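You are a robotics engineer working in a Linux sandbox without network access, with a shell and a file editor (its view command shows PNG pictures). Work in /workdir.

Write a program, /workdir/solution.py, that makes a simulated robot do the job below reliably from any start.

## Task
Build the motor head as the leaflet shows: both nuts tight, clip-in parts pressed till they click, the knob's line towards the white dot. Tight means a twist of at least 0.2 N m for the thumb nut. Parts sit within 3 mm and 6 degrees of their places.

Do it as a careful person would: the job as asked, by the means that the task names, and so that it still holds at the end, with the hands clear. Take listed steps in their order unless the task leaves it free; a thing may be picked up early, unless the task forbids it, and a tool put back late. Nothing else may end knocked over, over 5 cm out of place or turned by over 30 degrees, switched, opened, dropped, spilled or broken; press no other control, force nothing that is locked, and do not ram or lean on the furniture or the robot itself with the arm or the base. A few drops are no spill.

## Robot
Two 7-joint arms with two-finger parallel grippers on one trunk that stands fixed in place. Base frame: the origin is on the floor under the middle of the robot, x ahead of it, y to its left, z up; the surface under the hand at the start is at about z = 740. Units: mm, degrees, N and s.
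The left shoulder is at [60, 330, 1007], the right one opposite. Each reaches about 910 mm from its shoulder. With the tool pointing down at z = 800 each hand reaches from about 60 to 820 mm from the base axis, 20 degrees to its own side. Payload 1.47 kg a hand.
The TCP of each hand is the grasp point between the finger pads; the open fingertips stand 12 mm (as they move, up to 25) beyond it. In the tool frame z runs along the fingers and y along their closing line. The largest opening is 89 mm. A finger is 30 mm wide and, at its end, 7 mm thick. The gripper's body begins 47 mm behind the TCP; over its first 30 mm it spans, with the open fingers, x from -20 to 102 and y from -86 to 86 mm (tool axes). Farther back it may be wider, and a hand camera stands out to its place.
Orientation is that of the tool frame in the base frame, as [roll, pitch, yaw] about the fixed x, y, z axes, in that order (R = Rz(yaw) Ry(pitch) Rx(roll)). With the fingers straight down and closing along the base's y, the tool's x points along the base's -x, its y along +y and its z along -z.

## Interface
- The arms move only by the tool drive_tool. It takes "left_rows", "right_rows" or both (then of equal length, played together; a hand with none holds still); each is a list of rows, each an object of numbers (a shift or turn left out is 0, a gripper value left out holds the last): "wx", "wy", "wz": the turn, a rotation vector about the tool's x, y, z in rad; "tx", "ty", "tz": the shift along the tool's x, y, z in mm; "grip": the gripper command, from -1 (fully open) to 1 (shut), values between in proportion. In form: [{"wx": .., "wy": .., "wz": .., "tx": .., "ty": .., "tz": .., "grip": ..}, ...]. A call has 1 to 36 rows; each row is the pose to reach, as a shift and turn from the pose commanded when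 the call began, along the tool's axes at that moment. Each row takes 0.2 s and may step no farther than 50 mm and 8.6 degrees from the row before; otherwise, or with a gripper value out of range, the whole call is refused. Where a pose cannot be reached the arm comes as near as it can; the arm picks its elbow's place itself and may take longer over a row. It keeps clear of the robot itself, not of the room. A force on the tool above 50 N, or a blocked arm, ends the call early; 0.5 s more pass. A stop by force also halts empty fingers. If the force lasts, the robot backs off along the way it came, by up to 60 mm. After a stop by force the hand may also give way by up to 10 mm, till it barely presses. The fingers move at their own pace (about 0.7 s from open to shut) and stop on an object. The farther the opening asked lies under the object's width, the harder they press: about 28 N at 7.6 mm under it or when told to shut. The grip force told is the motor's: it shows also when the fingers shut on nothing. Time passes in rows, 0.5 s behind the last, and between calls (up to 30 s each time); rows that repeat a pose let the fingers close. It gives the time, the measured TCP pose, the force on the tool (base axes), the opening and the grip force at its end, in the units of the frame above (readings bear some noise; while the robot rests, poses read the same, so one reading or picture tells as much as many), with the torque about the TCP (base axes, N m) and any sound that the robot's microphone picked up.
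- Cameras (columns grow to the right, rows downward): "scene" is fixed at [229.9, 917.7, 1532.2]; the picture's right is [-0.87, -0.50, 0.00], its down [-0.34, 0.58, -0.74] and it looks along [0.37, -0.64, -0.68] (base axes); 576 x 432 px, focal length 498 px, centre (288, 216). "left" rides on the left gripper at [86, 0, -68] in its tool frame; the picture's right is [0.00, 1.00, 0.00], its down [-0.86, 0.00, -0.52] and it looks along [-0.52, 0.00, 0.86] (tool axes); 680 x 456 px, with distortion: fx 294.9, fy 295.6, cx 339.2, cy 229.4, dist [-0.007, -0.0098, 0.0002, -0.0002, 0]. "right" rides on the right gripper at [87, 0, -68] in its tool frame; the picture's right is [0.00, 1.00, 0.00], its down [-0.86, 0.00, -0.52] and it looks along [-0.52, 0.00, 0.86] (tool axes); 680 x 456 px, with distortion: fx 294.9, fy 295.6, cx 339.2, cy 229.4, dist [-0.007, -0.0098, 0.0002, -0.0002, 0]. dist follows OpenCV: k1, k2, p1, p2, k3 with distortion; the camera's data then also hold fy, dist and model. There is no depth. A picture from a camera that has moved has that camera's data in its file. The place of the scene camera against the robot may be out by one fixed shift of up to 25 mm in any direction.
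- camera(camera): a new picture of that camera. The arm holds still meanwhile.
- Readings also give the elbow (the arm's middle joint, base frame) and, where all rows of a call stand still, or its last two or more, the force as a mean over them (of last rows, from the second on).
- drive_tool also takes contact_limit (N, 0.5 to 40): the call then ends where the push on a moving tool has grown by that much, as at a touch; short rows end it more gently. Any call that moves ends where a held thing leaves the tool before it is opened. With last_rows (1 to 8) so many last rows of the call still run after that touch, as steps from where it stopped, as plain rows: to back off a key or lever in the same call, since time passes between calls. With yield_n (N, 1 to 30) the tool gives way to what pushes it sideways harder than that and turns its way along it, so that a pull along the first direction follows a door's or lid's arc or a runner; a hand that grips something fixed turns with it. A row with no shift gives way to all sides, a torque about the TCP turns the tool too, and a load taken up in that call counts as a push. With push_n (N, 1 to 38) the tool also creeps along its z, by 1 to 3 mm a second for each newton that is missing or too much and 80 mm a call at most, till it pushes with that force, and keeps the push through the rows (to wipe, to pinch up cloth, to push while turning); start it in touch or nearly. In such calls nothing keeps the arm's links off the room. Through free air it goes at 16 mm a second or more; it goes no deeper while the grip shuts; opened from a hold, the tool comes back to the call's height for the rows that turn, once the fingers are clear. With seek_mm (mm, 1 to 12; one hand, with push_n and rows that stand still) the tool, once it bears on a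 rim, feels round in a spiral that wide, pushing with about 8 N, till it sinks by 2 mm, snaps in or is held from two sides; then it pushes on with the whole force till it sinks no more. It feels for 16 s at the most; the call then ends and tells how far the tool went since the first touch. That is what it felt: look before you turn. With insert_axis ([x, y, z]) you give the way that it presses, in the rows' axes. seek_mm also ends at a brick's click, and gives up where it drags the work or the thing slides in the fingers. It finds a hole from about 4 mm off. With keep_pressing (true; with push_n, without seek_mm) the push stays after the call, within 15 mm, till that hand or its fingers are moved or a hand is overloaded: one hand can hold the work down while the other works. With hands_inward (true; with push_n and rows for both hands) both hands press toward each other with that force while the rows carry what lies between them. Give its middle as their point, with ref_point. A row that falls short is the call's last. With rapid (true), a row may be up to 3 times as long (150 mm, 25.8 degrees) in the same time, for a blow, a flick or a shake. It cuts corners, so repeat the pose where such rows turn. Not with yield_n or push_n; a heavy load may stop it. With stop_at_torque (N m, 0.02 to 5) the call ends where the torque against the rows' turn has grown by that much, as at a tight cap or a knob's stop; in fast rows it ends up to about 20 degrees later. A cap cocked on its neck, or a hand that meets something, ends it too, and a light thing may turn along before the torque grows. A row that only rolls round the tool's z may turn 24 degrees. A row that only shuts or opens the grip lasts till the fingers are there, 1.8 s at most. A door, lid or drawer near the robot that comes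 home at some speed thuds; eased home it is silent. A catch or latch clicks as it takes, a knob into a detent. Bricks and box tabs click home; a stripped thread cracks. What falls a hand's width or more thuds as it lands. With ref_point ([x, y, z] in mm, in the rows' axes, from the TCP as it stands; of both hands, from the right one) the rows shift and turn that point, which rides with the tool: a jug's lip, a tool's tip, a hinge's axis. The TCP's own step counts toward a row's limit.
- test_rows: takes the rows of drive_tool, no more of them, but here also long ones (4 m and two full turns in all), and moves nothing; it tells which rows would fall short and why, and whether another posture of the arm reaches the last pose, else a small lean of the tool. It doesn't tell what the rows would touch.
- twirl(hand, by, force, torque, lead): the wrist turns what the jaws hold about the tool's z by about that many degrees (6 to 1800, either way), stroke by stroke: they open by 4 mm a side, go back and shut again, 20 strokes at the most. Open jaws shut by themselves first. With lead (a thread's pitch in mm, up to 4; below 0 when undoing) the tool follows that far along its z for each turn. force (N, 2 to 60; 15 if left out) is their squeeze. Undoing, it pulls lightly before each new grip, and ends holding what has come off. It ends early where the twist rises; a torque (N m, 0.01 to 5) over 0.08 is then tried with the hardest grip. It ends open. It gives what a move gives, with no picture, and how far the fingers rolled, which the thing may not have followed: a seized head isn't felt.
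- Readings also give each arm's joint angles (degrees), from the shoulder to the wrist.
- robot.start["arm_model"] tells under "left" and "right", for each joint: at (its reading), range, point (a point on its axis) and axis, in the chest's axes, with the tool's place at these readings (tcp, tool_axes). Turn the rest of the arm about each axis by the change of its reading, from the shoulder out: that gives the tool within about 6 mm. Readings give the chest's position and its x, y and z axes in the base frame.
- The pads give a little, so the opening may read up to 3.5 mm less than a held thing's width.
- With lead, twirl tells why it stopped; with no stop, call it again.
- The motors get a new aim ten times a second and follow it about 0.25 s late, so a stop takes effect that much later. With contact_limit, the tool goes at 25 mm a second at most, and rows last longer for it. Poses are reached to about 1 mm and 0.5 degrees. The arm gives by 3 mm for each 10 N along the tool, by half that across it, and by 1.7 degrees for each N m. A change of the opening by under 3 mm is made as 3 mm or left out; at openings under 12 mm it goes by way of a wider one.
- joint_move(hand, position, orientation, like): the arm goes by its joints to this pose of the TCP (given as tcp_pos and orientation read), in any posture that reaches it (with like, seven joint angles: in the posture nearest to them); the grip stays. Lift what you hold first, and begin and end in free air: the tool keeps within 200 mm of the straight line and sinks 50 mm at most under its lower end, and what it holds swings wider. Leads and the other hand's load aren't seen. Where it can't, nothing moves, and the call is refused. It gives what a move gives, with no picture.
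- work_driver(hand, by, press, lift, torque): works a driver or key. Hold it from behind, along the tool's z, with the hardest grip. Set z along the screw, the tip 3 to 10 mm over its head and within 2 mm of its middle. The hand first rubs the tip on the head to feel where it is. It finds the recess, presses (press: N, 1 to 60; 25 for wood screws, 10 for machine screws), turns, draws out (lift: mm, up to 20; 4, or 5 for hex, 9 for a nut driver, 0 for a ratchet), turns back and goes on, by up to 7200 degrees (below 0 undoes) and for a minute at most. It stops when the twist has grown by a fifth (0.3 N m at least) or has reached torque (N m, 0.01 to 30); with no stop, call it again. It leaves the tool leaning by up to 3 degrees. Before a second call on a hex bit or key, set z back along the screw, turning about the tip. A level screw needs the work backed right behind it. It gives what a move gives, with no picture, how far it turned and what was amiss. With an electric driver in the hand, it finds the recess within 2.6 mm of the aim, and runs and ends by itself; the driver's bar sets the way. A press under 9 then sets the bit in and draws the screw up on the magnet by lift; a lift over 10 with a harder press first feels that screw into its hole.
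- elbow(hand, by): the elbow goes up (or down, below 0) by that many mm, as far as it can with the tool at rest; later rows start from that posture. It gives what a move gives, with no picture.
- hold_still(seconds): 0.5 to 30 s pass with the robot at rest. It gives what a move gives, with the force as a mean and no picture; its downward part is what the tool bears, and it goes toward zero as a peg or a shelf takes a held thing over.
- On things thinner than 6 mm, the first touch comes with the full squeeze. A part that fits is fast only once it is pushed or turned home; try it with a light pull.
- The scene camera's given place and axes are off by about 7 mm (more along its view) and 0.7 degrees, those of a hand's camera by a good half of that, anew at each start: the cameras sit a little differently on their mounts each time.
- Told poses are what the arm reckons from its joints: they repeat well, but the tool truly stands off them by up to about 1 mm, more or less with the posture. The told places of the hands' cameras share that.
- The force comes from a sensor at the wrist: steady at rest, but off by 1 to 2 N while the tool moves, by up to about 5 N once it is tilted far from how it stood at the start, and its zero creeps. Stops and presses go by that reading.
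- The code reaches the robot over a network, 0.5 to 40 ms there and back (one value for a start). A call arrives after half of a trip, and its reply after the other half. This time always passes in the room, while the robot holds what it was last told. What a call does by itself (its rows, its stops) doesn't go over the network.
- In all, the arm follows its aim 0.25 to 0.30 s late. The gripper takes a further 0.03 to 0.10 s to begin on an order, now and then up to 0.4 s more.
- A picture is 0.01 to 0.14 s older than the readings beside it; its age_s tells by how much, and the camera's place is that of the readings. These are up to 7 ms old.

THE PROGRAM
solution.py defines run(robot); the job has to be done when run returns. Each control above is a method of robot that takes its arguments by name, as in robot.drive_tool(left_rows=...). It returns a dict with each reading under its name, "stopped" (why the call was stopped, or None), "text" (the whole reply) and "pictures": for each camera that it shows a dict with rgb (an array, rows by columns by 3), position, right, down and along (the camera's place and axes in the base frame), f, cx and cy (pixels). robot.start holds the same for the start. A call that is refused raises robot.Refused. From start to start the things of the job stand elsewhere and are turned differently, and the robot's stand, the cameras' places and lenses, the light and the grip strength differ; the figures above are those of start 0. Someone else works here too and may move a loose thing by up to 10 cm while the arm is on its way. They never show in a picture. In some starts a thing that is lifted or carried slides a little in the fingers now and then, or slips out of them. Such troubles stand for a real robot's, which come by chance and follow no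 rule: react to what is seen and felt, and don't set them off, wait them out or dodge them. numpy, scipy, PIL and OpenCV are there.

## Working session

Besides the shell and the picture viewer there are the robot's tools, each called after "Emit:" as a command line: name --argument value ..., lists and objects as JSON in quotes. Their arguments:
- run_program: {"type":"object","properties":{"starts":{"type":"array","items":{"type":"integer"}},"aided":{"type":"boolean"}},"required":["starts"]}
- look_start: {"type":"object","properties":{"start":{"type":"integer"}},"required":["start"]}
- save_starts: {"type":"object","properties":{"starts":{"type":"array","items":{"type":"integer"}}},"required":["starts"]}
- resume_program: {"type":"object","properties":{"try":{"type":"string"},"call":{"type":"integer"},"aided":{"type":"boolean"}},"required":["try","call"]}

Start 0 reads:
time: 0.0
left_tcp_pos: [429.0, 173.4, 1033.5]
left_orientation: [-180.0, 0.0, -180.0]
left_ft_force: [0.0, 0.0, 0.0]
left_wrist_torque: [0.0, 0.0, 0.0]
left_grip_width: 88.8
left_grip_force: 0.0
left_joint angles: [39.4, -15.6, -14.4, 121.5, -4.0, 73.6, -153.4]
left_elbow: [44.8, 358.9, 1303.0]
right_tcp_pos: [432.6, -164.2, 1003.6]
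right_orientation: [180.0, 0.0, -179.9]
right_ft_force: [0.0, 0.0, 0.0]
right_wrist_torque: [0.0, 0.0, 0.0]
right_grip_width: 88.8
right_grip_force: 0.1
right_joint angles: [82.9, -22.4, -51.5, 124.0, -18.4, 71.3, -140.4]
right_elbow: [91.0, -416.0, 1289.8]
chest position: [0.0, -0.1, 1006.9]
chest axes: [[1.0, 0.0, 0.0], [0.0, 1.0, 0.0], [0.0, 0.0, 1.0]]
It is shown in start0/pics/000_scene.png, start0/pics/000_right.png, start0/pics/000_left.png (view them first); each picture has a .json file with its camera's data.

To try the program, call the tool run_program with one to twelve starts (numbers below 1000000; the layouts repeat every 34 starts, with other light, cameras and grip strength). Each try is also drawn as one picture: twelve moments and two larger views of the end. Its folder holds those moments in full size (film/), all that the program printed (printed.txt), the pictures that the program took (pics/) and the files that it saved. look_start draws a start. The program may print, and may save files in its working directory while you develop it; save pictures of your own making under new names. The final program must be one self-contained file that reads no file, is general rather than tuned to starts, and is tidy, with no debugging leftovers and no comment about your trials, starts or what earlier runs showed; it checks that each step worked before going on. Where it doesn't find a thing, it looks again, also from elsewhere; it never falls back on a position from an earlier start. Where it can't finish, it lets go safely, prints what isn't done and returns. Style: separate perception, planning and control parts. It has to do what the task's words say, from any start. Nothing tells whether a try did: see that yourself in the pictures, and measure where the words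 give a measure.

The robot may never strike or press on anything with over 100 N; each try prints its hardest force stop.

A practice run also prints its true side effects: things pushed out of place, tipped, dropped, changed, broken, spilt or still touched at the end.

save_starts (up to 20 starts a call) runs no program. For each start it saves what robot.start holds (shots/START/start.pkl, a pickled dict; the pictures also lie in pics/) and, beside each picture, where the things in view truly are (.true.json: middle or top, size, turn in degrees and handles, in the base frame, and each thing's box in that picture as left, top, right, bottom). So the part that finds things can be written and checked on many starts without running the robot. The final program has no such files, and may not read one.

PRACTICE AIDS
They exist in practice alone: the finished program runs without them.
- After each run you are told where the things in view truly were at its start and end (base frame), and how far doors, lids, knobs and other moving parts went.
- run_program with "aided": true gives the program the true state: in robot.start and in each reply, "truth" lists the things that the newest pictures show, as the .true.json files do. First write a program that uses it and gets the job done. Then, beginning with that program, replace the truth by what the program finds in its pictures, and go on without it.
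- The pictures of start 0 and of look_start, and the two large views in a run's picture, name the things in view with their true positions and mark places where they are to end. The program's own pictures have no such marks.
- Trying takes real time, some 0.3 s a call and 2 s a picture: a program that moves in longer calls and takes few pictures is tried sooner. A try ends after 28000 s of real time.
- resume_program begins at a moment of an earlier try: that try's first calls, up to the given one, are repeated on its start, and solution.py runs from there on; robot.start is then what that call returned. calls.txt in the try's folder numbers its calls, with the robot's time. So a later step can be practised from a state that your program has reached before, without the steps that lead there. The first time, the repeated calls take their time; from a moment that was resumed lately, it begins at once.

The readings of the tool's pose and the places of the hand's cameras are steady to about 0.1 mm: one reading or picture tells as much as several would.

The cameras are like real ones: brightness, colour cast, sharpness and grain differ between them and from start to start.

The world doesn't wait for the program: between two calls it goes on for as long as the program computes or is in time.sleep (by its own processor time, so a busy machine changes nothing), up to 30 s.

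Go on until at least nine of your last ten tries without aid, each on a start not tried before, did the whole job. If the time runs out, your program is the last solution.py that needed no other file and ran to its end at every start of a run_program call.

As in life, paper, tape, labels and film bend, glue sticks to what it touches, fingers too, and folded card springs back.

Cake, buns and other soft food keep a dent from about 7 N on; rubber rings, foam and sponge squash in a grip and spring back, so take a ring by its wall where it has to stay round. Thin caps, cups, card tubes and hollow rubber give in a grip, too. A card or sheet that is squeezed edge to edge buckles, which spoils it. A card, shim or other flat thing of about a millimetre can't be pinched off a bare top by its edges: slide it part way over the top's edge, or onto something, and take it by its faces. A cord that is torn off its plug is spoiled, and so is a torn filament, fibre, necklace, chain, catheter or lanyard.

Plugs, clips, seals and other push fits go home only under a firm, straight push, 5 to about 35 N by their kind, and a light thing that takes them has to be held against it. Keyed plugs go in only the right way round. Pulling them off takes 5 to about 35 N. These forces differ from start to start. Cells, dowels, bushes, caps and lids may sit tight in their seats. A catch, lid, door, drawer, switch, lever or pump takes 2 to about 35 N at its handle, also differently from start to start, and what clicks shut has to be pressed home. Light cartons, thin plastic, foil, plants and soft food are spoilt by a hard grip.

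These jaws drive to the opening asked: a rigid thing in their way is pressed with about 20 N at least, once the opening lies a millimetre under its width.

```bash
cd /workdir; ls -laR . | head -60; for f in start0/pics/*.json; do echo $f; cat $f; echo; done; nproc; free -g; python3 -c "import cv2,scipy,numpy;print(cv2.__version__,scipy.__version__,numpy.__version__)"; pip list 2>/dev/null
```

```text
.:
total 16
drwxr-xr-x  4 agent agent 4096 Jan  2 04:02 .
drwxr-xr-x 22 root  root  4096 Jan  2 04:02 ..
drwxr-xr-x  2 agent agent 4096 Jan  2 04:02 pics
drwxr-xr-x  3 agent agent 4096 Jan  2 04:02 start0

./pics:
total 8
drwxr-xr-x 2 agent agent 4096 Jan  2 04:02 .
drwxr-xr-x 4 agent agent 4096 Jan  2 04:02 ..

./start0:
total 12
drwxr-xr-x 3 agent agent 4096 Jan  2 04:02 .
drwxr-xr-x 4 agent agent 4096 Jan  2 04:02 ..
drwxr-xr-x 2 agent agent 4096 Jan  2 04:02 pics

./start0/pics:
total 1264
drwxr-xr-x 2 agent agent   4096 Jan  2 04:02 .
drwxr-xr-x 3 agent agent   4096 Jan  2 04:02 ..
-rw-r--r-- 1 agent agent    272 Jan  1  1970 000_left.json
-rw-r--r-- 1 agent agent 436372 Jan  1  1970 000_left.png
-rw-r--r-- 1 agent agent    274 Jan  1  1970 000_right.json
-rw-r--r-- 1 agent agent 474911 Jan  1  1970 000_right.png
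-rw-r--r-- 1 agent agent    194 Jan  1  1970 000_scene.json
-rw-r--r-- 1 agent agent 359362 Jan  1  1970 000_scene.png
start0/pics/000_left.json
{"position": [342.1, 172.7, 1100.2], "right": [0.0007, 1.0, 0.0009], "down": [0.8569, -0.0011, 0.5155], "along": [0.5155, 0.0004, -0.8569], "f": 294.9, "cx": 339.2, "cy": 229.4, "fy": 295.6, "dist": [-0.007, -0.0098, 0.0002, -0.0002, 0], "model": "radial", "age_s": 0.039}
start0/pics/000_right.json
{"position": [346.0, -164.9, 1072.3], "right": [-0.0015, 1.0, -0.0003], "down": [0.8562, 0.0015, 0.5167], "along": [0.5167, 0.0005, -0.8562], "f": 294.9, "cx": 339.2, "cy": 229.4, "fy": 295.6, "dist": [-0.007, -0.0098, 0.0002, -0.0002, 0], "model": "radial", "age_s": 0.042}
start0/pics/000_scene.json
{"position": [229.9, 917.7, 1532.2], "right": [-0.8659, -0.5003, 0.0], "down": [-0.338, 0.585, -0.7373], "along": [0.3688, -0.6384, -0.6756], "f": 498.2, "cx": 288.0, "cy": 216.0, "age_s": 0.05}
2
               total        used        free      shared  buff/cache   available
Mem:               3           0           3           0           0           3
Swap:              0           0           0
4.12.0 1.16.1 2.3.5
```

View /workdir/start0/pics/000_scene.png

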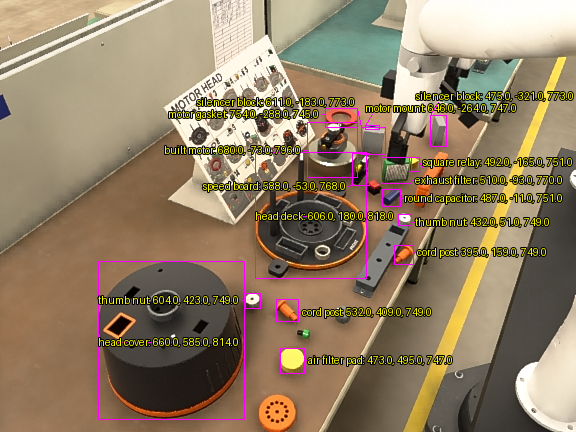

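View /workdir/start0/pics/000_right.png

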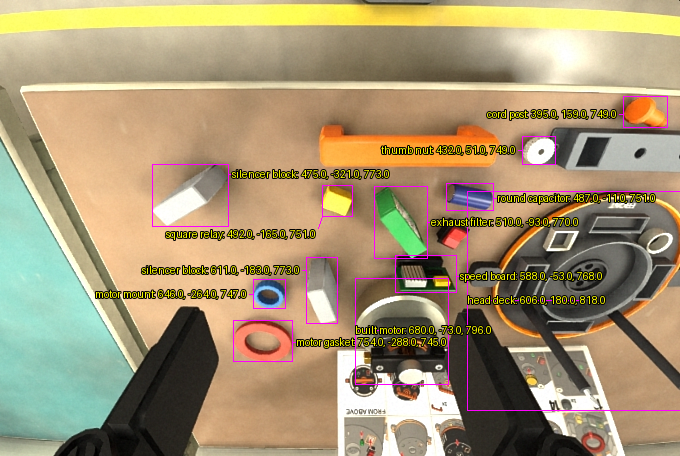

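View /workdir/start0/pics/000_left.png

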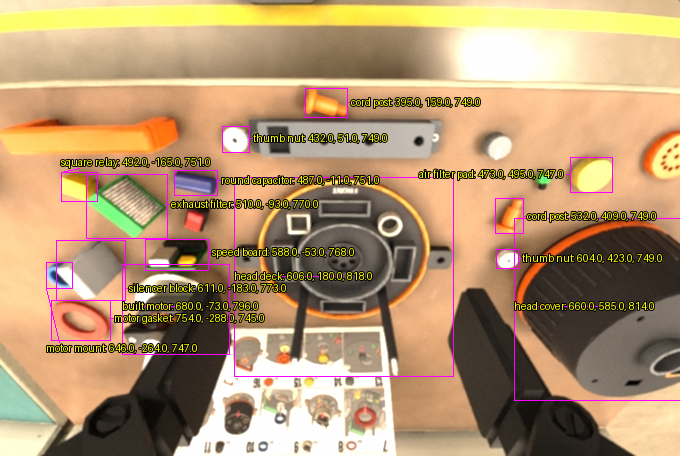

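Emit:
save_starts --starts '[0,1,2,3,4,5,6,7,8,9,10,11,12,13,14,15,16]'

```text
shots/0: start.pkl, pics/000_scene.true.json, pics/000_right.true.json, pics/000_left.true.json
shots/1: start.pkl, pics/000_scene.true.json, pics/000_right.true.json, pics/000_left.true.json
shots/2: start.pkl, pics/000_scene.true.json, pics/000_right.true.json, pics/000_left.true.json
shots/3: start.pkl, pics/000_scene.true.json, pics/000_right.true.json, pics/000_left.true.json
shots/4: start.pkl, pics/000_scene.true.json, pics/000_right.true.json, pics/000_left.true.json
shots/5: start.pkl, pics/000_scene.true.json, pics/000_right.true.json, pics/000_left.true.json
shots/6: start.pkl, pics/000_scene.true.json, pics/000_right.true.json, pics/000_left.true.json
shots/7: start.pkl, pics/000_scene.true.json, pics/000_right.true.json, pics/000_left.true.json
shots/8: start.pkl, pics/000_scene.true.json, pics/000_right.true.json, pics/000_left.true.json
shots/9: start.pkl, pics/000_scene.true.json, pics/000_right.true.json, pics/000_left.true.json
shots/10: start.pkl, pics/000_scene.true.json, pics/000_right.true.json, pics/000_left.true.json
shots/11: start.pkl, pics/000_scene.true.json, pics/000_right.true.json, pics/000_left.true.json
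shots/12: start.pkl, pics/000_scene.true.json, pics/000_right.true.json, pics/000_left.true.json
shots/13: start.pkl, pics/000_scene.true.json, pics/000_right.true.json, pics/000_left.true.json
shots/14: start.pkl, pics/000_scene.true.json, pics/000_right.true.json, pics/000_left.true.json
shots/15: start.pkl, pics/000_scene.true.json, pics/000_right.true.json, pics/000_left.true.json
shots/16: start.pkl, pics/000_scene.true.json, pics/000_right.true.json, pics/000_left.true.json
```

Emit:
save_starts --starts '[17,18,19,20,21,22,23,24,25,26,27,28,29,30,31,32,33]'

```text
shots/17: start.pkl, pics/000_scene.true.json, pics/000_right.true.json, pics/000_left.true.json
shots/18: start.pkl, pics/000_scene.true.json, pics/000_right.true.json, pics/000_left.true.json
shots/19: start.pkl, pics/000_scene.true.json, pics/000_right.true.json, pics/000_left.true.json
shots/20: start.pkl, pics/000_scene.true.json, pics/000_right.true.json, pics/000_left.true.json
shots/21: start.pkl, pics/000_scene.true.json, pics/000_right.true.json, pics/000_left.true.json
shots/22: start.pkl, pics/000_scene.true.json, pics/000_right.true.json, pics/000_left.true.json
shots/23: start.pkl, pics/000_scene.true.json, pics/000_right.true.json, pics/000_left.true.json
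shots/24: start.pkl, pics/000_scene.true.json, pics/000_right.true.json, pics/000_left.true.json
shots/25: start.pkl, pics/000_scene.true.json, pics/000_right.true.json, pics/000_left.true.json
shots/26: start.pkl, pics/000_scene.true.json, pics/000_right.true.json, pics/000_left.true.json
shots/27: start.pkl, pics/000_scene.true.json, pics/000_right.true.json, pics/000_left.true.json
shots/28: start.pkl, pics/000_scene.true.json, pics/000_right.true.json, pics/000_left.true.json
shots/29: start.pkl, pics/000_scene.true.json, pics/000_right.true.json, pics/000_left.true.json
shots/30: start.pkl, pics/000_scene.true.json, pics/000_right.true.json, pics/000_left.true.json
shots/31: start.pkl, pics/000_scene.true.json, pics/000_right.true.json, pics/000_left.true.json
shots/32: start.pkl, pics/000_scene.true.json, pics/000_right.true.json, pics/000_left.true.json
shots/33: start.pkl, pics/000_scene.true.json, pics/000_right.true.json, pics/000_left.true.json
```

```bash
cd /workdir; ls shots/0/pics; cat shots/0/pics/000_scene.true.json; python3 -c "
import pickle
d=pickle.load(open('shots/0/start.pkl','rb'))
for k,v in d.items():
    if k=='pictures':
        for c in v: print(c,{a:(b.shape if hasattr(b,'shape') else b) for a,b in v[c].items()})
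    else: print(k,v)
"
```

```text
000_left.json
000_left.png
000_left.true.json
000_right.json
000_right.png
000_right.true.json
000_scene.json
000_scene.png
000_scene.true.json
{"time_s": 0.0, "things": [{"name": "head deck", "centre": [606.0, 180.0, 818.0], "size": [320.0, 247.0, 156.0], "yaw": -90.0, "tilt": 0, "foot_top_z": [740.0, 896.0], "box": [255, 152, 366, 278]}, {"name": "motor gasket", "centre": [754.0, -288.0, 745.0], "size": [92.0, 92.0, 10.0], "yaw": -37.0, "tilt": 0, "foot_top_z": [740.0, 750.0], "box": [325, 108, 357, 127]}, {"name": "built motor", "centre": [680.0, -73.0, 796.0], "size": [129.0, 129.0, 113.0], "yaw": 92.0, "tilt": 0, "foot_top_z": [740.0, 853.0], "box": [307, 122, 357, 177]}, {"name": "motor mount", "centre": [646.0, -264.0, 747.0], "size": [42.0, 42.0, 15.0], "yaw": -117.0, "tilt": 0, "foot_top_z": [740.0, 755.0], "box": [365, 125, 379, 129]}, {"name": "exhaust filter", "centre": [510.0, -93.0, 770.0], "size": [64.0, 20.0, 60.0], "yaw": 38.0, "tilt": 0, "foot_top_z": [740.0, 800.0], "box": [381, 157, 411, 183]}, {"name": "head cover", "centre": [660.0, 585.0, 814.0], "size": [236.0, 236.0, 149.0], "yaw": -179.0, "tilt": 0, "foot_top_z": [740.0, 889.0], "box": [98, 261, 244, 419]}, {"name": "air filter pad", "centre": [473.0, 495.0, 747.0], "size": [41.0, 41.0, 15.0], "yaw": -51.0, "tilt": 0, "foot_top_z": [740.0, 755.0], "box": [280, 348, 304, 373]}, {"name": "silencer block", "centre": [475.0, -321.0, 773.0], "size": [22.0, 56.0, 66.0], "yaw": 29.0, "tilt": 0, "foot_top_z": [740.0, 806.0], "box": [430, 115, 446, 146]}, {"name": "silencer block", "centre": [611.0, -183.0, 773.0], "size": [22.0, 56.0, 66.0], "yaw": -74.0, "tilt": 0, "foot_top_z": [740.0, 806.0], "box": [361, 127, 385, 154]}, {"name": "cord post", "centre": [532.0, 409.0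, 749.0], "size": [25.0, 25.0, 45.0], "yaw": 167.0, "tilt": 80, "foot_top_z": [733.0, 766.0], "box": [276, 299, 298, 321]}, {"name": "cord post", "centre": [395.0, 159.0, 749.0], "size": [25.0, 25.0, 45.0], "yaw": 72.0, "tilt": 80, "foot_top_z": [733.0, 766.0], "box": [394, 245, 413, 264]}, {"name": "speed board", "centre": [588.0, -53.0, 768.0], "size": [68.0, 16.0, 56.0], "yaw": -90.0, "tilt": 0, "foot_top_z": [740.0, 796.0], "box": [352, 153, 369, 185]}, {"name": "round capacitor", "centre": [487.0, -11.0, 751.0], "size": [22.0, 22.0, 46.0], "yaw": -101.0, "tilt": 90, "foot_top_z": [740.0, 762.0], "box": [382, 189, 400, 206]}, {"name": "square relay", "centre": [492.0, -165.0, 751.0], "size": [22.0, 22.0, 30.0], "yaw": 164.0, "tilt": 90, "foot_top_z": [740.0, 762.0], "box": [409, 157, 419, 171]}, {"name": "thumb nut", "centre": [604.0, 423.0, 749.0], "size": [27.0, 27.0, 18.0], "yaw": -29.0, "tilt": 0, "foot_top_z": [740.0, 758.0], "box": [245, 293, 260, 308]}, {"name": "thumb nut", "centre": [432.0, 51.0, 749.0], "size": [27.0, 27.0, 18.0], "yaw": 19.0, "tilt": 0, "foot_top_z": [740.0, 758.0], "box": [398, 214, 411, 225]}]}stopped None
text time: 0.0
left_tcp_pos: [429.0, 173.4, 1033.5]
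left_orientation: [-180.0, 0.0, -180.0]
left_ft_force: [0.0, 0.0, 0.0]
left_wrist_torque: [0.0, 0.0, 0.0]
left_grip_width: 88.8
left_grip_force: 0.0
left_joint angles: [39.4, -15.6, -14.4, 121.5, -4.0, 73.6, -153.4]
left_elbow: [44.8, 358.9, 1303.0]
right_tcp_pos: [432.6, -164.2, 1003.6]
right_orientation: [180.0, 0.0, -179.9]
right_ft_force: [0.0, 0.0, 0.0]
right_wrist_torque: [0.0, 0.0, 0.0]
right_grip_width: 88.8
right_grip_force: 0.1
right_joint angles: [82.9, -22.4, -51.5, 124.0, -18.4, 71.3, -140.4]
right_elbow: [91.0, -416.0, 1289.8]
chest position: [0.0, -0.1, 1006.9]
chest axes: [[1.0, 0.0, 0.0], [0.0, 1.0, 0.0], [0.0, 0.0, 1.0]]
time 0.0
left_tcp_pos [429.0, 173.4, 1033.5]
left_orientation [-180.0, 0.0, -180.0]
left_ft_force [0.0, 0.0, 0.0]
left_wrist_torque [0.0, 0.0, 0.0]
left_grip_width 88.8
left_grip_force 0.0
left_joint angles [39.4, -15.6, -14.4, 121.5, -4.0, 73.6, -153.4]
left_elbow [44.8, 358.9, 1303.0]
right_tcp_pos [432.6, -164.2, 1003.6]
right_orientation [180.0, 0.0, -179.9]
right_ft_force [0.0, 0.0, 0.0]
right_wrist_torque [0.0, 0.0, 0.0]
right_grip_width 88.8
right_grip_force 0.1
right_joint angles [82.9, -22.4, -51.5, 124.0, -18.4, 71.3, -140.4]
right_elbow [91.0, -416.0, 1289.8]
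chest position [0.0, -0.1, 1006.9]
chest axes [[1.0, 0.0, 0.0], [0.0, 1.0, 0.0], [0.0, 0.0, 1.0]]
scene {'position': (3,), 'right': (3,), 'down': (3,), 'along': (3,), 'f': 498.2, 'cx': 288.0, 'cy': 216.0, 'age_s': 0.05, 'rgb': (432, 576, 3)}
right {'position': (3,), 'right': (3,), 'down': (3,), 'along': (3,), 'f': 294.9, 'cx': 339.2, 'cy': 229.4, 'fy': 295.6, 'dist': (5,), 'model': 'radial', 'age_s': 0.042, 'rgb': (456, 680, 3)}
left {'position': (3,), 'right': (3,), 'down': (3,), 'along': (3,), 'f': 294.9, 'cx': 339.2, 'cy': 229.4, 'fy': 295.6, 'dist': (5,), 'model': 'radial', 'age_s': 0.039, 'rgb': (456, 680, 3)}
arm_model {'left': {'at': [39.35, -15.59, -14.45, 121.55, -4.0, 73.63, -153.43], 'range': [[-175.0, 175.0], [-116.0, 118.0], [-175.0, 175.0], [-3.0, 181.0], [-175.0, 175.0], [-95.0, 178.0], [-175.0, 175.0]], 'point': [[60.0, 330.0, 0.0], [60.0, 330.0, 0.0], [-0.9, 379.9, 282.2], [45.3, 359.0, 295.9], [361.2, 207.2, 273.4], [361.2, 207.2, 273.4], [429.1, 173.3, 176.4]], 'axis': [[0.0, 0.0, -1.0], [0.6341, 0.7733, 0.0], [0.2078, -0.1704, -0.9632], [0.4282, 0.9012, -0.067], [-0.8582, 0.4288, 0.2822], [0.4469, 0.8946, -0.0001], [0.0004, -0.0001, 1.0]], 'slides': [False, False, False, False, False, False, False], 'tcp': [429.0, 173.3, 26.6], 'tool_axes': [[-1.0, -0.0004, 0.0004], [-0.0004, 1.0, 0.0001], [-0.0004, 0.0001, -1.0]]}, 'right': {'at': [82.89, -22.41, -51.47, 124.02, -18.42, 71.3, -140.42], 'range': [[-175.0, 175.0], [-116.0, 118.0], [-175.0, 175.0], [-3.0, 181.0], [-175.0, 175.0], [-95.0, 178.0], [-175.0, 175.0]], 'point': [[60.0, -330.0, 0.0], [60.0, -330.0, 0.0], [46.2, -440.8, 270.9], [90.7, -415.9, 283.3], [374.0, -212.4, 243.3], [374.0, -212.4, 243.3], [432.6, -163.9, 146.3]], 'axis': [[0.0, 0.0, 1.0], [-0.9923, 0.1237, 0.0], [-0.0472, -0.3783, 0.9245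], [-0.5286, 0.7948, 0.2982], [0.7289, 0.605, -0.3205], [-0.639, 0.7692, -0.0011], [0.0008, -0.0008, -1.0]], 'slides': [False, False, False, False, False, False, False], 'tcp': [432.7, -164.1, -3.5], 'tool_axes': [[-1.0, -0.0024, -0.0008], [-0.0024, 1.0, -0.0008], [0.0008, -0.0008, -1.0]]}}
```

```bash
cd /workdir; cat > util.py <<'E'
import cv2,numpy as np,pickle,json,glob,os
def sheet(ims,cols,path,w=None):
    H=max(i.shape[0] for i in ims);W=max(i.shape[1] for i in ims)
    rows=(len(ims)+cols-1)//cols
    o=np.zeros((rows*H,cols*W,3),np.uint8)
    for k,i in enumerate(ims):
        o[k//cols*H:k//cols*H+i.shape[0],k%cols*W:k%cols*W+i.shape[1]]=i
    if w: o=cv2.resize(o,None,fx=w/o.shape[1],fy=w/o.shape[1],interpolation=cv2.INTER_AREA)
    cv2.imwrite(path,o)
def zoom(path,box,s,out):
    im=cv2.imread(path);x0,y0,x1,y1=box
    cv2.imwrite(out,cv2.resize(im[y0:y1,x0:x1],None,fx=s,fy=s,interpolation=cv2.INTER_CUBIC))
E
mkdir -p v; python3 -c "
from util import *
sheet([cv2.imread(f'shots/{i}/pics/000_scene.png') for i in range(9)],3,'v/a.png')
sheet([cv2.imread(f'shots/{i}/pics/000_{c}.png') for i in range(3) for c in ('right','left')],2,'v/b.png')
"
python3 - <<'E'
import json
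for s in range(34):
    T={}
    for c in ('scene','left','right'):
        for t in json.load(open(f'/workdir/shots/{s}/pics/000_{c}.true.json'))['things']:
            T[(t['name'],tuple(t['centre']))]=t
    print(s,len(T),'; '.join(f"{k[0]} {int(k[1][0])},{int(k[1][1])},{int(k[1][2])} y{int(t['yaw'])}" for k,t in sorted(T.items()) if s<4 or k[0] in('head deck','head cover','built motor')))
E
```

```text
0 16 air filter pad 473,495,747 y-51; built motor 680,-73,796 y92; cord post 395,159,749 y72; cord post 532,409,749 y167; exhaust filter 510,-93,770 y38; head cover 660,585,814 y-179; head deck 606,180,818 y-90; motor gasket 754,-288,745 y-37; motor mount 646,-264,747 y-117; round capacitor 487,-11,751 y-101; silencer block 475,-321,773 y29; silencer block 611,-183,773 y-74; speed board 588,-53,768 y-90; square relay 492,-165,751 y164; thumb nut 432,51,749 y19; thumb nut 604,423,749 y-29
1 16 air filter pad 509,305,747 y-100; built motor 750,-175,796 y-82; cord post 437,347,749 y-25; cord post 458,243,749 y-156; exhaust filter 621,-440,770 y-103; head cover 690,433,814 y-82; head deck 669,90,818 y93; motor gasket 827,-338,745 y117; motor mount 693,-365,747 y-82; round capacitor 595,-137,751 y5; silencer block 492,-337,773 y51; silencer block 580,-343,773 y31; speed board 630,-260,748 y86; square relay 530,-245,751 y-2; thumb nut 495,373,749 y-70; thumb nut 551,-187,749 y-36
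2 16 air filter pad 532,467,747 y-159; built motor 718,-28,796 y-84; cord post 440,501,749 y47; cord post 521,550,749 y82; exhaust filter 598,-124,770 y180; head cover 712,591,814 y-83; head deck 656,230,818 y-90; motor gasket 827,-218,745 y112; motor mount 473,93,747 y-50; round capacitor 440,215,751 y24; silencer block 592,11,773 y68; silencer block 690,-272,773 y-148; speed board 598,-187,748 y175; square relay 678,-204,751 y-123; thumb nut 433,283,749 y-90; thumb nut 455,-221,749 y-79
3 16 air filter pad 425,421,747 y79; built motor 697,-102,796 y-83; cord post 394,232,749 y65; cord post 480,385,749 y87; exhaust filter 603,-366,770 y-120; head cover 706,575,814 y97; head deck 645,216,818 y91; motor gasket 732,-265,745 y-180; motor mount 595,-243,747 y145; round capacitor 472,30,751 y-47; silencer block 448,-265,773 y96; silencer block 482,-167,773 y124; speed board 537,-58,748 y41; square relay 481,250,751 y-100; thumb nut 526,517,749 y-30; thumb nut 549,-174,749 y-5
4 16 built motor 700,25,796 y-82; head cover 633,714,814 y-176; head deck 592,282,818 y-86
5 16 built motor 684,-70,796 y-82; head cover 705,601,814 y-158; head deck 606,180,818 y-90
6 16 built motor 692,-63,796 y-87; head cover 673,591,814 y-171; head deck 638,222,818 y-91
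7 16 built motor 689,23,796 y-85; head cover 660,685,814 y95; head deck 627,300,818 y-86
8 16 built motor 700,-75,796 y-82; head cover 648,573,814 y-165; head deck 604,176,818 y-90
9 16 built motor 697,22,796 y-84; head cover 702,730,814 y-173; head deck 616,291,818 y-86
10 16 built motor 700,25,796 y-82; head cover 664,678,814 y5; head deck 613,307,818 y-88
11 16 built motor 700,-125,796 y-82; head cover 681,542,814 y-11; head deck 606,130,818 y-90
12 16 built motor 681,-100,796 y-89; head cover 700,608,814 y-165; head deck 606,180,818 y-90
13 16 built motor 700,-28,796 y-87; head cover 641,529,814 y-92; head deck 631,223,818 y-88
14 16 built motor 748,-35,796 y-86; head cover 768,659,814 y-159; head deck 667,240,818 y-91
15 16 built motor 700,-75,796 y-82; head cover 661,542,814 y-96; head deck 606,189,818 y-88
16 16 built motor 700,-75,796 y-82; head cover 635,493,814 y-93; head deck 628,185,818 y-93
17 16 built motor 685,-20,796 y174; head cover 677,656,814 y24; head deck 656,230,818 y-90
18 16 built motor 748,22,796 y-80; head cover 786,668,814 y-25; head deck 656,280,818 y-90
19 16 built motor 631,-88,796 y-84; head cover 620,599,814 y-165; head deck 617,181,818 y-87
20 16 built motor 700,-25,796 y-82; head cover 658,529,814 y1; head deck 606,230,818 y-90
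21 16 built motor 729,-133,796 y-85; head cover 669,534,814 y-2; head deck 676,143,818 y-90
22 16 built motor 700,-175,796 y-82; head cover 674,473,814 y87; head deck 612,94,818 y-90
23 16 built motor 701,27,796 y-78; head cover 713,676,814 y19; head deck 644,318,818 y-90
24 16 built motor 703,-68,796 y-84; head cover 719,581,814 y-100; head deck 606,180,818 y-90
25 16 built motor 700,-77,796 y-82; head cover 638,511,814 y87; head deck 606,180,818 y-90
26 16 built motor 699,5,796 y-84; head cover 700,689,814 y-127; head deck 639,308,818 y-90
27 16 built motor 750,-125,796 y-82; head cover 693,523,814 y103; head deck 656,130,818 y-90
28 16 built motor 737,-24,796 y2; head cover 721,663,814 y-87; head deck 698,251,818 y-89
29 16 built motor 695,-84,796 y-89; head cover 644,620,814 y-163; head deck 606,180,818 y-90
30 16 built motor 731,-85,796 y-86; head cover 737,618,814 y142; head deck 633,169,818 y-90
31 16 built motor 700,25,796 y-82; head cover 751,668,814 y-100; head deck 606,280,818 y-90
32 16 built motor 701,-135,796 y87; head cover 680,497,814 y-88; head deck 672,136,818 y-80
33 16 built motor 684,-196,796 y-84; head cover 756,473,814 y-162; head deck 587,81,818 y-88
```

View /workdir/v/a.png

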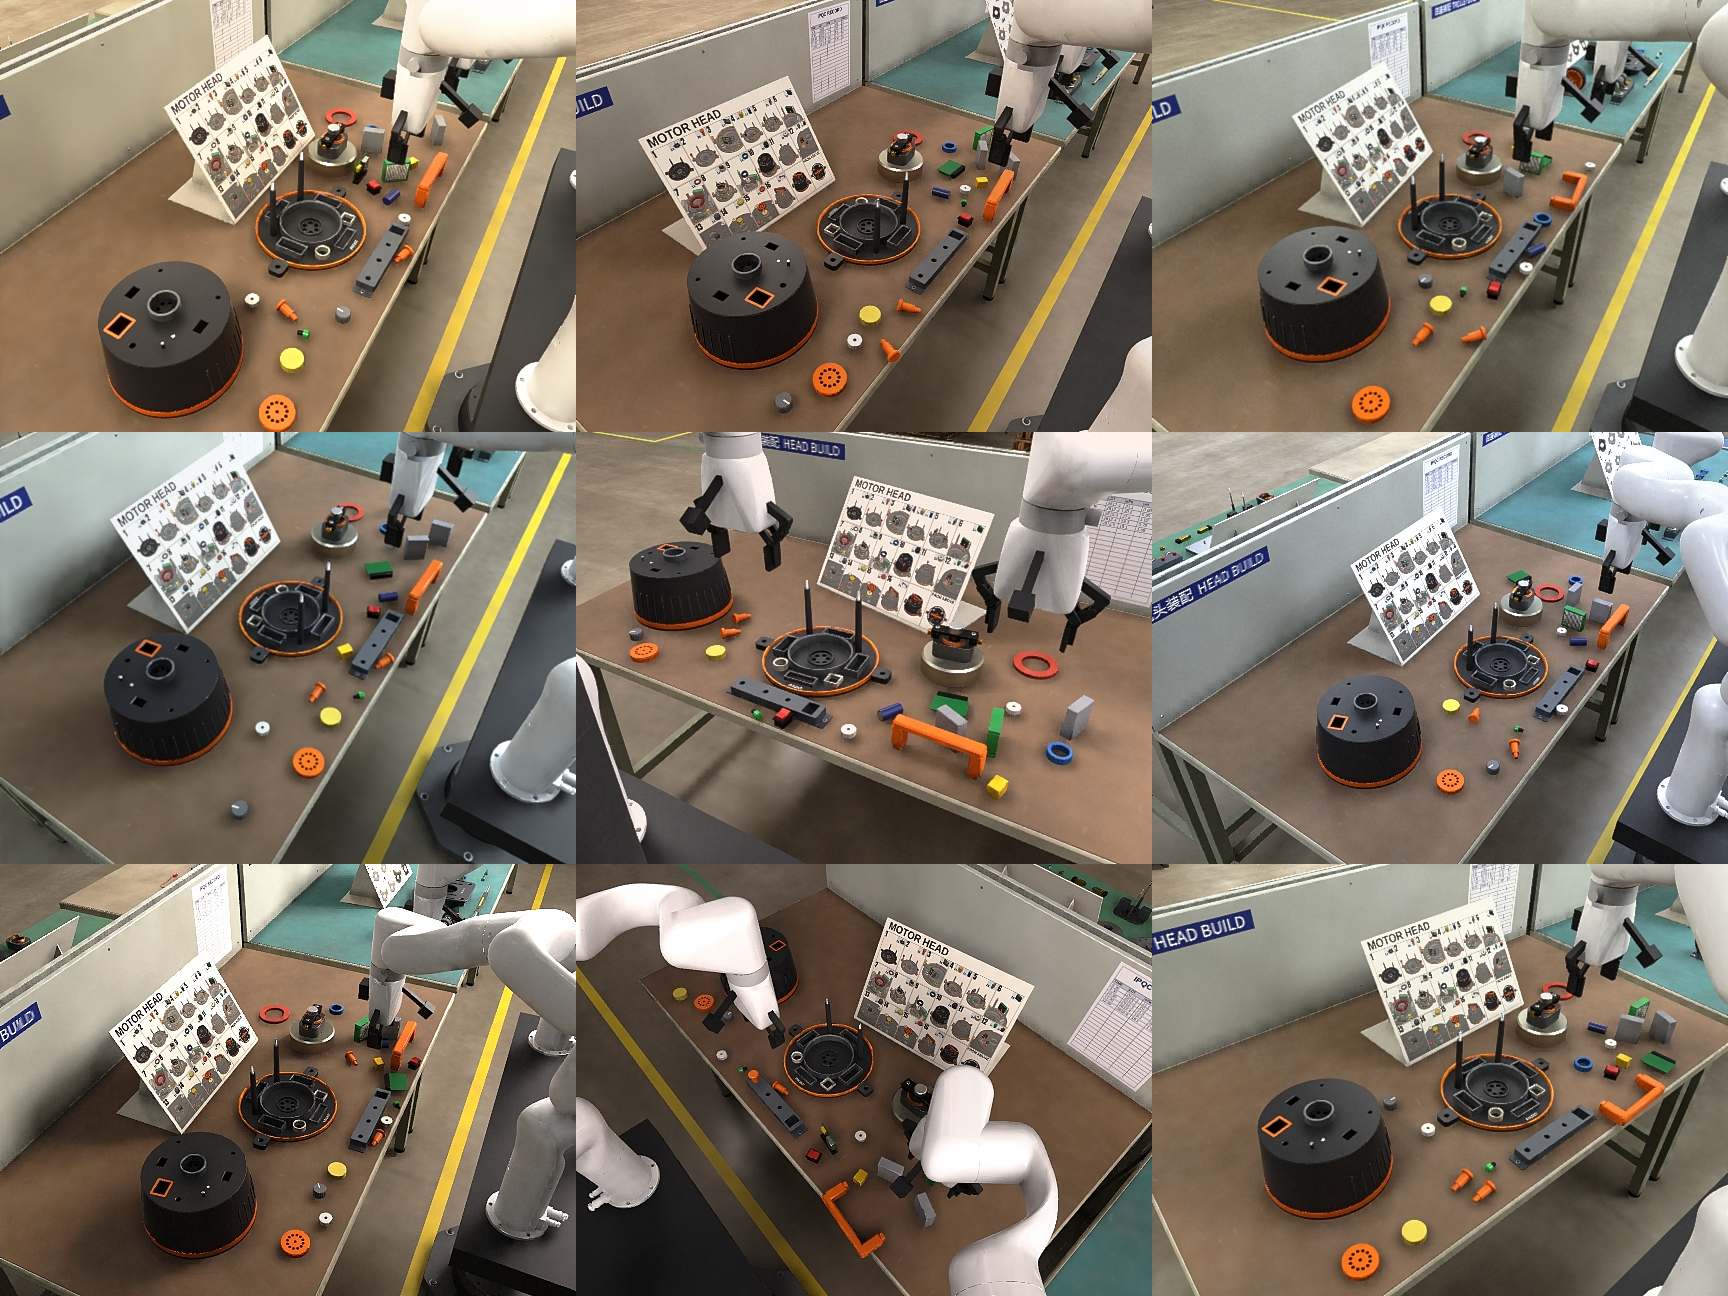

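View /workdir/v/b.png

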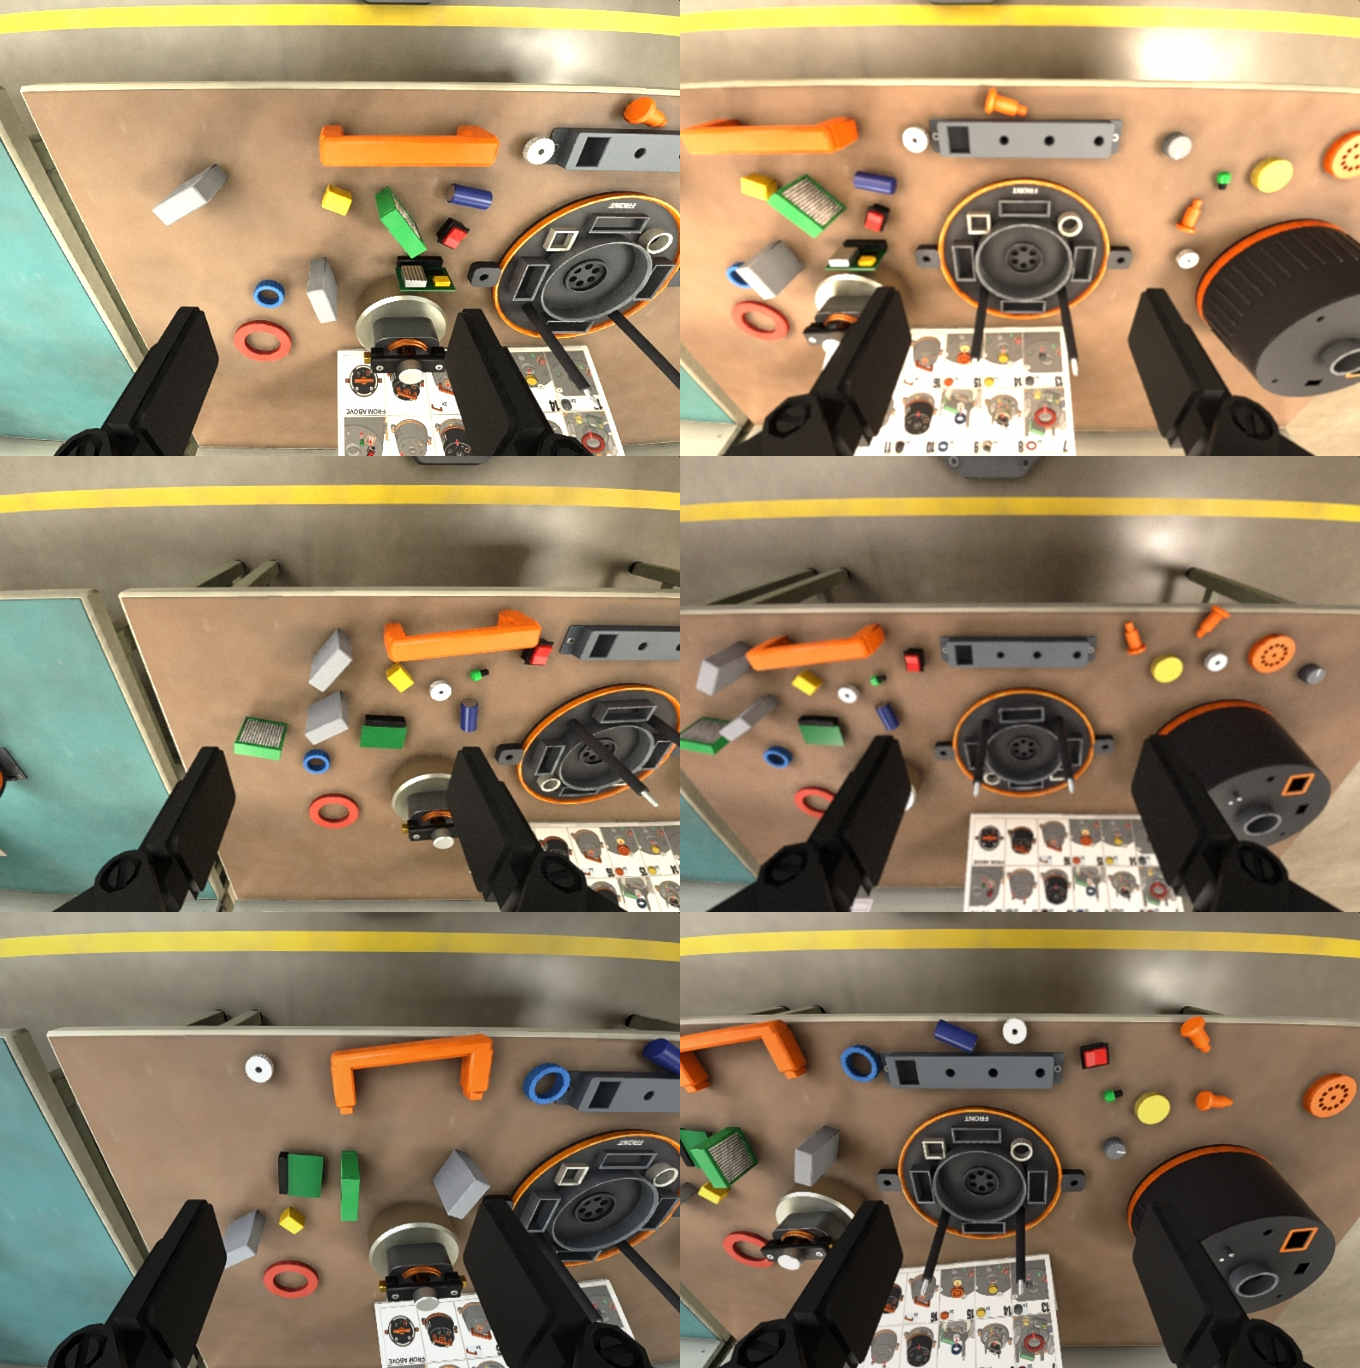

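```bash
cd /workdir; cat > /tmp/a.py <<'E'
import pickle,numpy as np
d=pickle.load(open('shots/0/start.pkl','rb'))
def ray(c,u,v):
    p=d['pictures'][c]
    return np.array(p['position']),np.array(p['along'])+np.array(p['right'])*(u-p['cx'])/p['f']+np.array(p['down'])*(v-p['cy'])/p['f']
def pl(c,u,v,z):
    o,r=ray(c,u,v);return o+r*(z-o[2])/r[2]
print(pl('left',390,327,742),pl('right',337,351,742),pl('scene',233,224,742))
for z in (900,950,1000): print(pl('scene',163,104,z),pl('scene',268,35,z))
E
python3 /tmp/a.py
```

```text
[759.33634405 262.64880343 742.        ] [ 792.6858101  -168.15690199  742.        ] [757.47319774 258.1560823  742.        ]
[1050.8178065   118.67538189  900.        ] [1046.03268983 -370.55429483  900.        ]
[985.89232355 181.86935675 950.        ] [ 981.48565646 -268.66768499  950.        ]
[ 920.96684059  245.06333161 1000.        ] [ 916.9386231  -166.78107515 1000.        ]
```

```bash
cd /workdir; cat > base.py <<'E'
import numpy as np, cv2, pickle, time
from scipy.spatial.transform import Rotation as Rot
np.set_printoptions(precision=2,suppress=True,linewidth=160)
DOWN=np.diag([-1.,1,-1])
def Rz(a): return Rot.from_euler('z',a,degrees=True).as_matrix()
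def Ry(a): return Rot.from_euler('y',a,degrees=True).as_matrix()
def Rx(a): return Rot.from_euler('x',a,degrees=True).as_matrix()
class X:
    def __init__(s,robot):
        s.r=robot; s.last=dict(robot.start); s.n=0
    def upd(s,o):
        s.last.update(o); return o
    def pose(s,h):
        return np.array(s.last[h+'_tcp_pos'],float),Rot.from_euler('xyz',s.last[h+'_orientation'],degrees=True).as_matrix()
    def go(s,h,p,R=None,grip=None,step=40,rs=8,hold=1,**kw):
        for _ in range(5):
            p0,R0=s.pose(h)
            if R is None: R=R0
            d=R0.T@(np.array(p,float)-p0); w=Rot.from_matrix(R0.T@R).as_rotvec()
            n=int(max(1,np.ceil(np.linalg.norm(d)/step),np.ceil(np.degrees(np.linalg.norm(w))/rs)))
            m=min(n,36-hold)
            rows=[]
            for i in list(range(1,m+1))+[m]*hold:
                r=dict(zip(('tx','ty','tz','wx','wy','wz'),map(float,list(d*i/n)+list(w*i/n))))
                if grip is not None: r['grip']=grip
                rows.append(r)
            o=s.upd(s.r.drive_tool(**{h+'_rows':rows},**kw))
            if m==n or o['stopped']: break
        p0,R0=s.pose(h)
        print('go',h,np.array(p,float),'err',p0-p,round(np.degrees(Rot.from_matrix(R0.T@R).magnitude()),2),o['stopped'],'F',o[h+'_ft_force'],'w',o[h+'_grip_width'],o.get(h+'_joint angles'))
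        return o
    def shot(s,c,name):
        o=s.upd(s.r.camera(camera=c)); pic=o['pictures'][c]
        pic=dict(pic); pic['truth']=o.get('truth')
        if c!='scene': pic['tool']=s.pose(c)
        pickle.dump(pic,open(name+'.pkl','wb')); cv2.imwrite(name+'.png',pic['rgb'][...,::-1]); return o
    def campose(s,eye,along,down):
        a=np.array(along,float);a/=np.linalg.norm(a);d=np.array(down,float);d-=a*(a@d);d/=np.linalg.norm(d)
        C=np.stack([np.cross(d,a),d,a],1)
        T=np.array([[0,1,0],[-.857,0,-.516],[-.516,0,.857]]).T
        R=C@T.T
        R=Rot.from_matrix(R).as_matrix()
        return np.array(eye)-R@np.array([86.5,0,-68]),R
E
cat base.py > solution.py; cat >> solution.py <<'E'
def run(robot):
    x=X(robot)
    o=x.go('right',[430,-400,1030])
    print(o['text'], list(o.keys()), list(o['pictures'].keys()))
    n=np.array([-.864,-.068,.5]); up=np.array([.5,.039,.866]); side=np.array([.079,-.997,0]); o0=np.array([759,262,742.])
    k=0
    x.go('left',[560,150,1100])
    for v in (235,145,70):
        us=(70,165,265,360) if k%2==0 else (360,265,165,70)
        for u in us:
            c=o0+side*u+up*v
            al=-n if v>100 else -n+np.array([0,0,-.45])
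            al=al/np.linalg.norm(al)
            p,R=x.campose(c-al*(150 if v>100 else 165),al,up)
            x.go('left',p,R)
            o=x.shot('left',f'leaf_{v}_{u}')
        k+=1
    print(o['text'])
E
```

```text
(no output)
```

Emit:
run_program --starts '[0]' --aided true

```text
start 0: the program ran to its end; ended at 20 s after 26 calls; force stops 0; side effects: none; picture: runs/003_start0/film.png
truly, at the start (base frame, mm): head deck middle [606.0, 180.0, 818.0], turned -90.0 degrees; motor gasket middle [754.0, -288.0, 745.0], turned -37.0 degrees; built motor middle [680.0, -73.0, 796.0], turned 92.0 degrees; motor mount middle [646.0, -264.0, 747.0], turned -117.0 degrees; exhaust filter middle [510.0, -93.0, 770.0], turned 38.0 degrees; head cover middle [660.0, 585.0, 814.0], turned -179.0 degrees; air filter pad middle [473.0, 495.0, 747.0], turned -51.0 degrees; silencer block middle [475.0, -321.0, 773.0], turned 29.0 degrees; silencer block middle [611.0, -183.0, 773.0], turned -74.0 degrees; cord post middle [532.0, 409.0, 749.0], turned 167.0 degrees; cord post middle [395.0, 159.0, 749.0], turned 72.0 degrees; speed board middle [588.0, -53.0, 768.0], turned -90.0 degrees; round capacitor middle [487.0, -11.0, 751.0], turned -101.0 degrees; square relay middle [492.0, -165.0, 751.0], turned 164.0 degrees; thumb nut middle [604.0, 423.0, 749.0], turned -29.0 degrees; thumb nut middle [432.0, 51.0, 749.0], turned 19.0 degrees
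truly, at the end (base frame, mm): head deck middle [606.0, 180.0, 818.0], turned -90.0 degrees; motor gasket middle [754.0, -288.0, 745.0], turned -37.0 degrees; built motor middle [680.0, -73.0, 796.0], turned 92.0 degrees; motor mount middle [646.0, -264.0, 747.0], turned -117.0 degrees; exhaust filter middle [510.0, -93.0, 770.0], turned 38.0 degrees; head cover middle [660.0, 585.0, 814.0], turned -179.0 degrees; air filter pad middle [473.0, 495.0, 747.0], turned -51.0 degrees; silencer block middle [475.0, -321.0, 773.0], turned 29.0 degrees; silencer block middle [611.0, -183.0, 773.0], turned -74.0 degrees; cord post middle [532.0, 409.0, 749.0], turned 167.0 degrees; cord post middle [395.0, 159.0, 749.0], turned 72.0 degrees; speed board middle [588.0, -53.0, 768.0], turned -90.0 degrees; round capacitor middle [487.0, -11.0, 751.0], turned -101.0 degrees; square relay middle [492.0, -165.0, 751.0], turned 164.0 degrees; thumb nut middle [604.0, 423.0, 749.0], turned -29.0 degrees; thumb nut middle [432.0, 51.0, 749.0], turned 19.0 degrees
s: [63.5, -43.0, -54.9, 124.0, -34.1, 85.2, -159.5]
right_elbow: [19.0, -507.9, 1242.0]
right joints allow a turn about the tool's z of: [360.0, -50.0]
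chest position: [0.0, -0.1, 1006.9]
chest axes: [[1.0, -0.0001, 0.0], [0.0001, 1.0, 0.0], [0.0, 0.0, 1.0]] ['stopped', 'text', 'time', 'left_tcp_pos', 'left_orientation', 'left_ft_force', 'left_wrist_torque', 'left_grip_width', 'left_grip_force', 'left_joint angles', 'left_elbow', 'right_tcp_pos', 'right_orientation', 'right_ft_force', 'right_wrist_torque', 'right_grip_width', 'right_grip_force', 'right_joint angles', 'right_elbow', "right joints allow a turn about the tool's z of", 'chest position', 'chest axes', 'truth', 'pictures'] []
go left [ 560.  150. 1100.] err [0.9 0.  0. ] 0.1 None F [0.1, 0.1, -0.1] w 88.8 [35.1, 12.3, -18.1, 80.5, 3.8, 87.9, -162.8]
go left [ 860.78  199.69 1002.87] err [-2.68 -0.49  0.23] 0.55 None F [0.2, -0.3, -0.3] w 88.8 [7.4, 66.2, 22.5, 20.3, -30.7, 67.1, -158.9]
go left [ 868.29  104.97 1002.87] err [-10.69  93.93   0.33] 0.45 None F [0.1, -0.3, 0.0] w 88.8 [6.9, 65.1, 22.6, 22.4, -30.8, 66.5, -158.4]
go left [ 876.19    5.27 1002.87] err [-18.89 189.03   0.23] 0.55 None F [0.1, -0.3, -0.2] w 88.8 [7.0, 64.8, 23.0, 23.0, -31.4, 66.1, -157.8]
go left [ 883.69  -89.44 1002.87] err [-27.09 280.74   0.13] 0.55 None F [0.0, -0.3, -0.2] w 88.8 [7.5, 63.7, 19.9, 24.8, -28.6, 65.2, -157.7]
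go left [838.69 -92.95 924.93] err [ 14.31 260.85  71.47] 0.55 None F [-0.1, -0.9, -0.1] w 88.8 [10.0, 65.8, 19.9, 21.8, -29.5, 66.2, -156.1]
go left [831.19   1.76 924.93] err [ 12.21 111.54  45.07] 0.44 None F [0.7, -0.8, -0.5] w 88.8 [17.7, 65.1, 1.9, 26.3, -14.4, 61.7, -153.6]
go left [823.29 101.46 924.93] err [0.11 0.94 0.87] 0.28 None F [0.2, -0.6, -0.2] w 88.8 [18.1, 54.0, 1.7, 53.1, -16.9, 47.0, -147.9]
go left [815.78 196.18 924.93] err [ 0.32 -0.38  0.67] 0.3 None F [0.2, -0.7, -0.3] w 88.8 [9.3, 44.5, 3.5, 70.0, -16.5, 38.8, -153.8]
go left [786.53 193.9  874.82] err [ 0.17 -0.   -0.12] 0.5 None F [0.0, -0.3, -0.2] w 88.8 [7.3, 54.2, 8.0, 54.5, -10.9, 60.8, -160.1]
go left [794.04  99.19 874.82] err [-2.04 20.81 -0.32] 0.23 None F [0.1, -0.3, -0.2] w 88.8 [16.1, 73.4, 6.9, 19.2, -11.0, 77.1, -156.4]
go left [801.94  -0.51 874.82] err [-11.54 117.91  -0.52] 0.15 None F [-0.1, -0.2, 0.2] w 88.8 [16.6, 75.1, 6.9, 16.1, -11.1, 78.4, -156.4]
go left [809.44 -95.23 874.82] err [-19.04 210.33  -0.92] 0.23 None F [-0.1, -0.2, -0.2] w 88.8 [16.2, 71.2, 6.8, 23.4, -11.0, 75.2, -155.6]
taken
```

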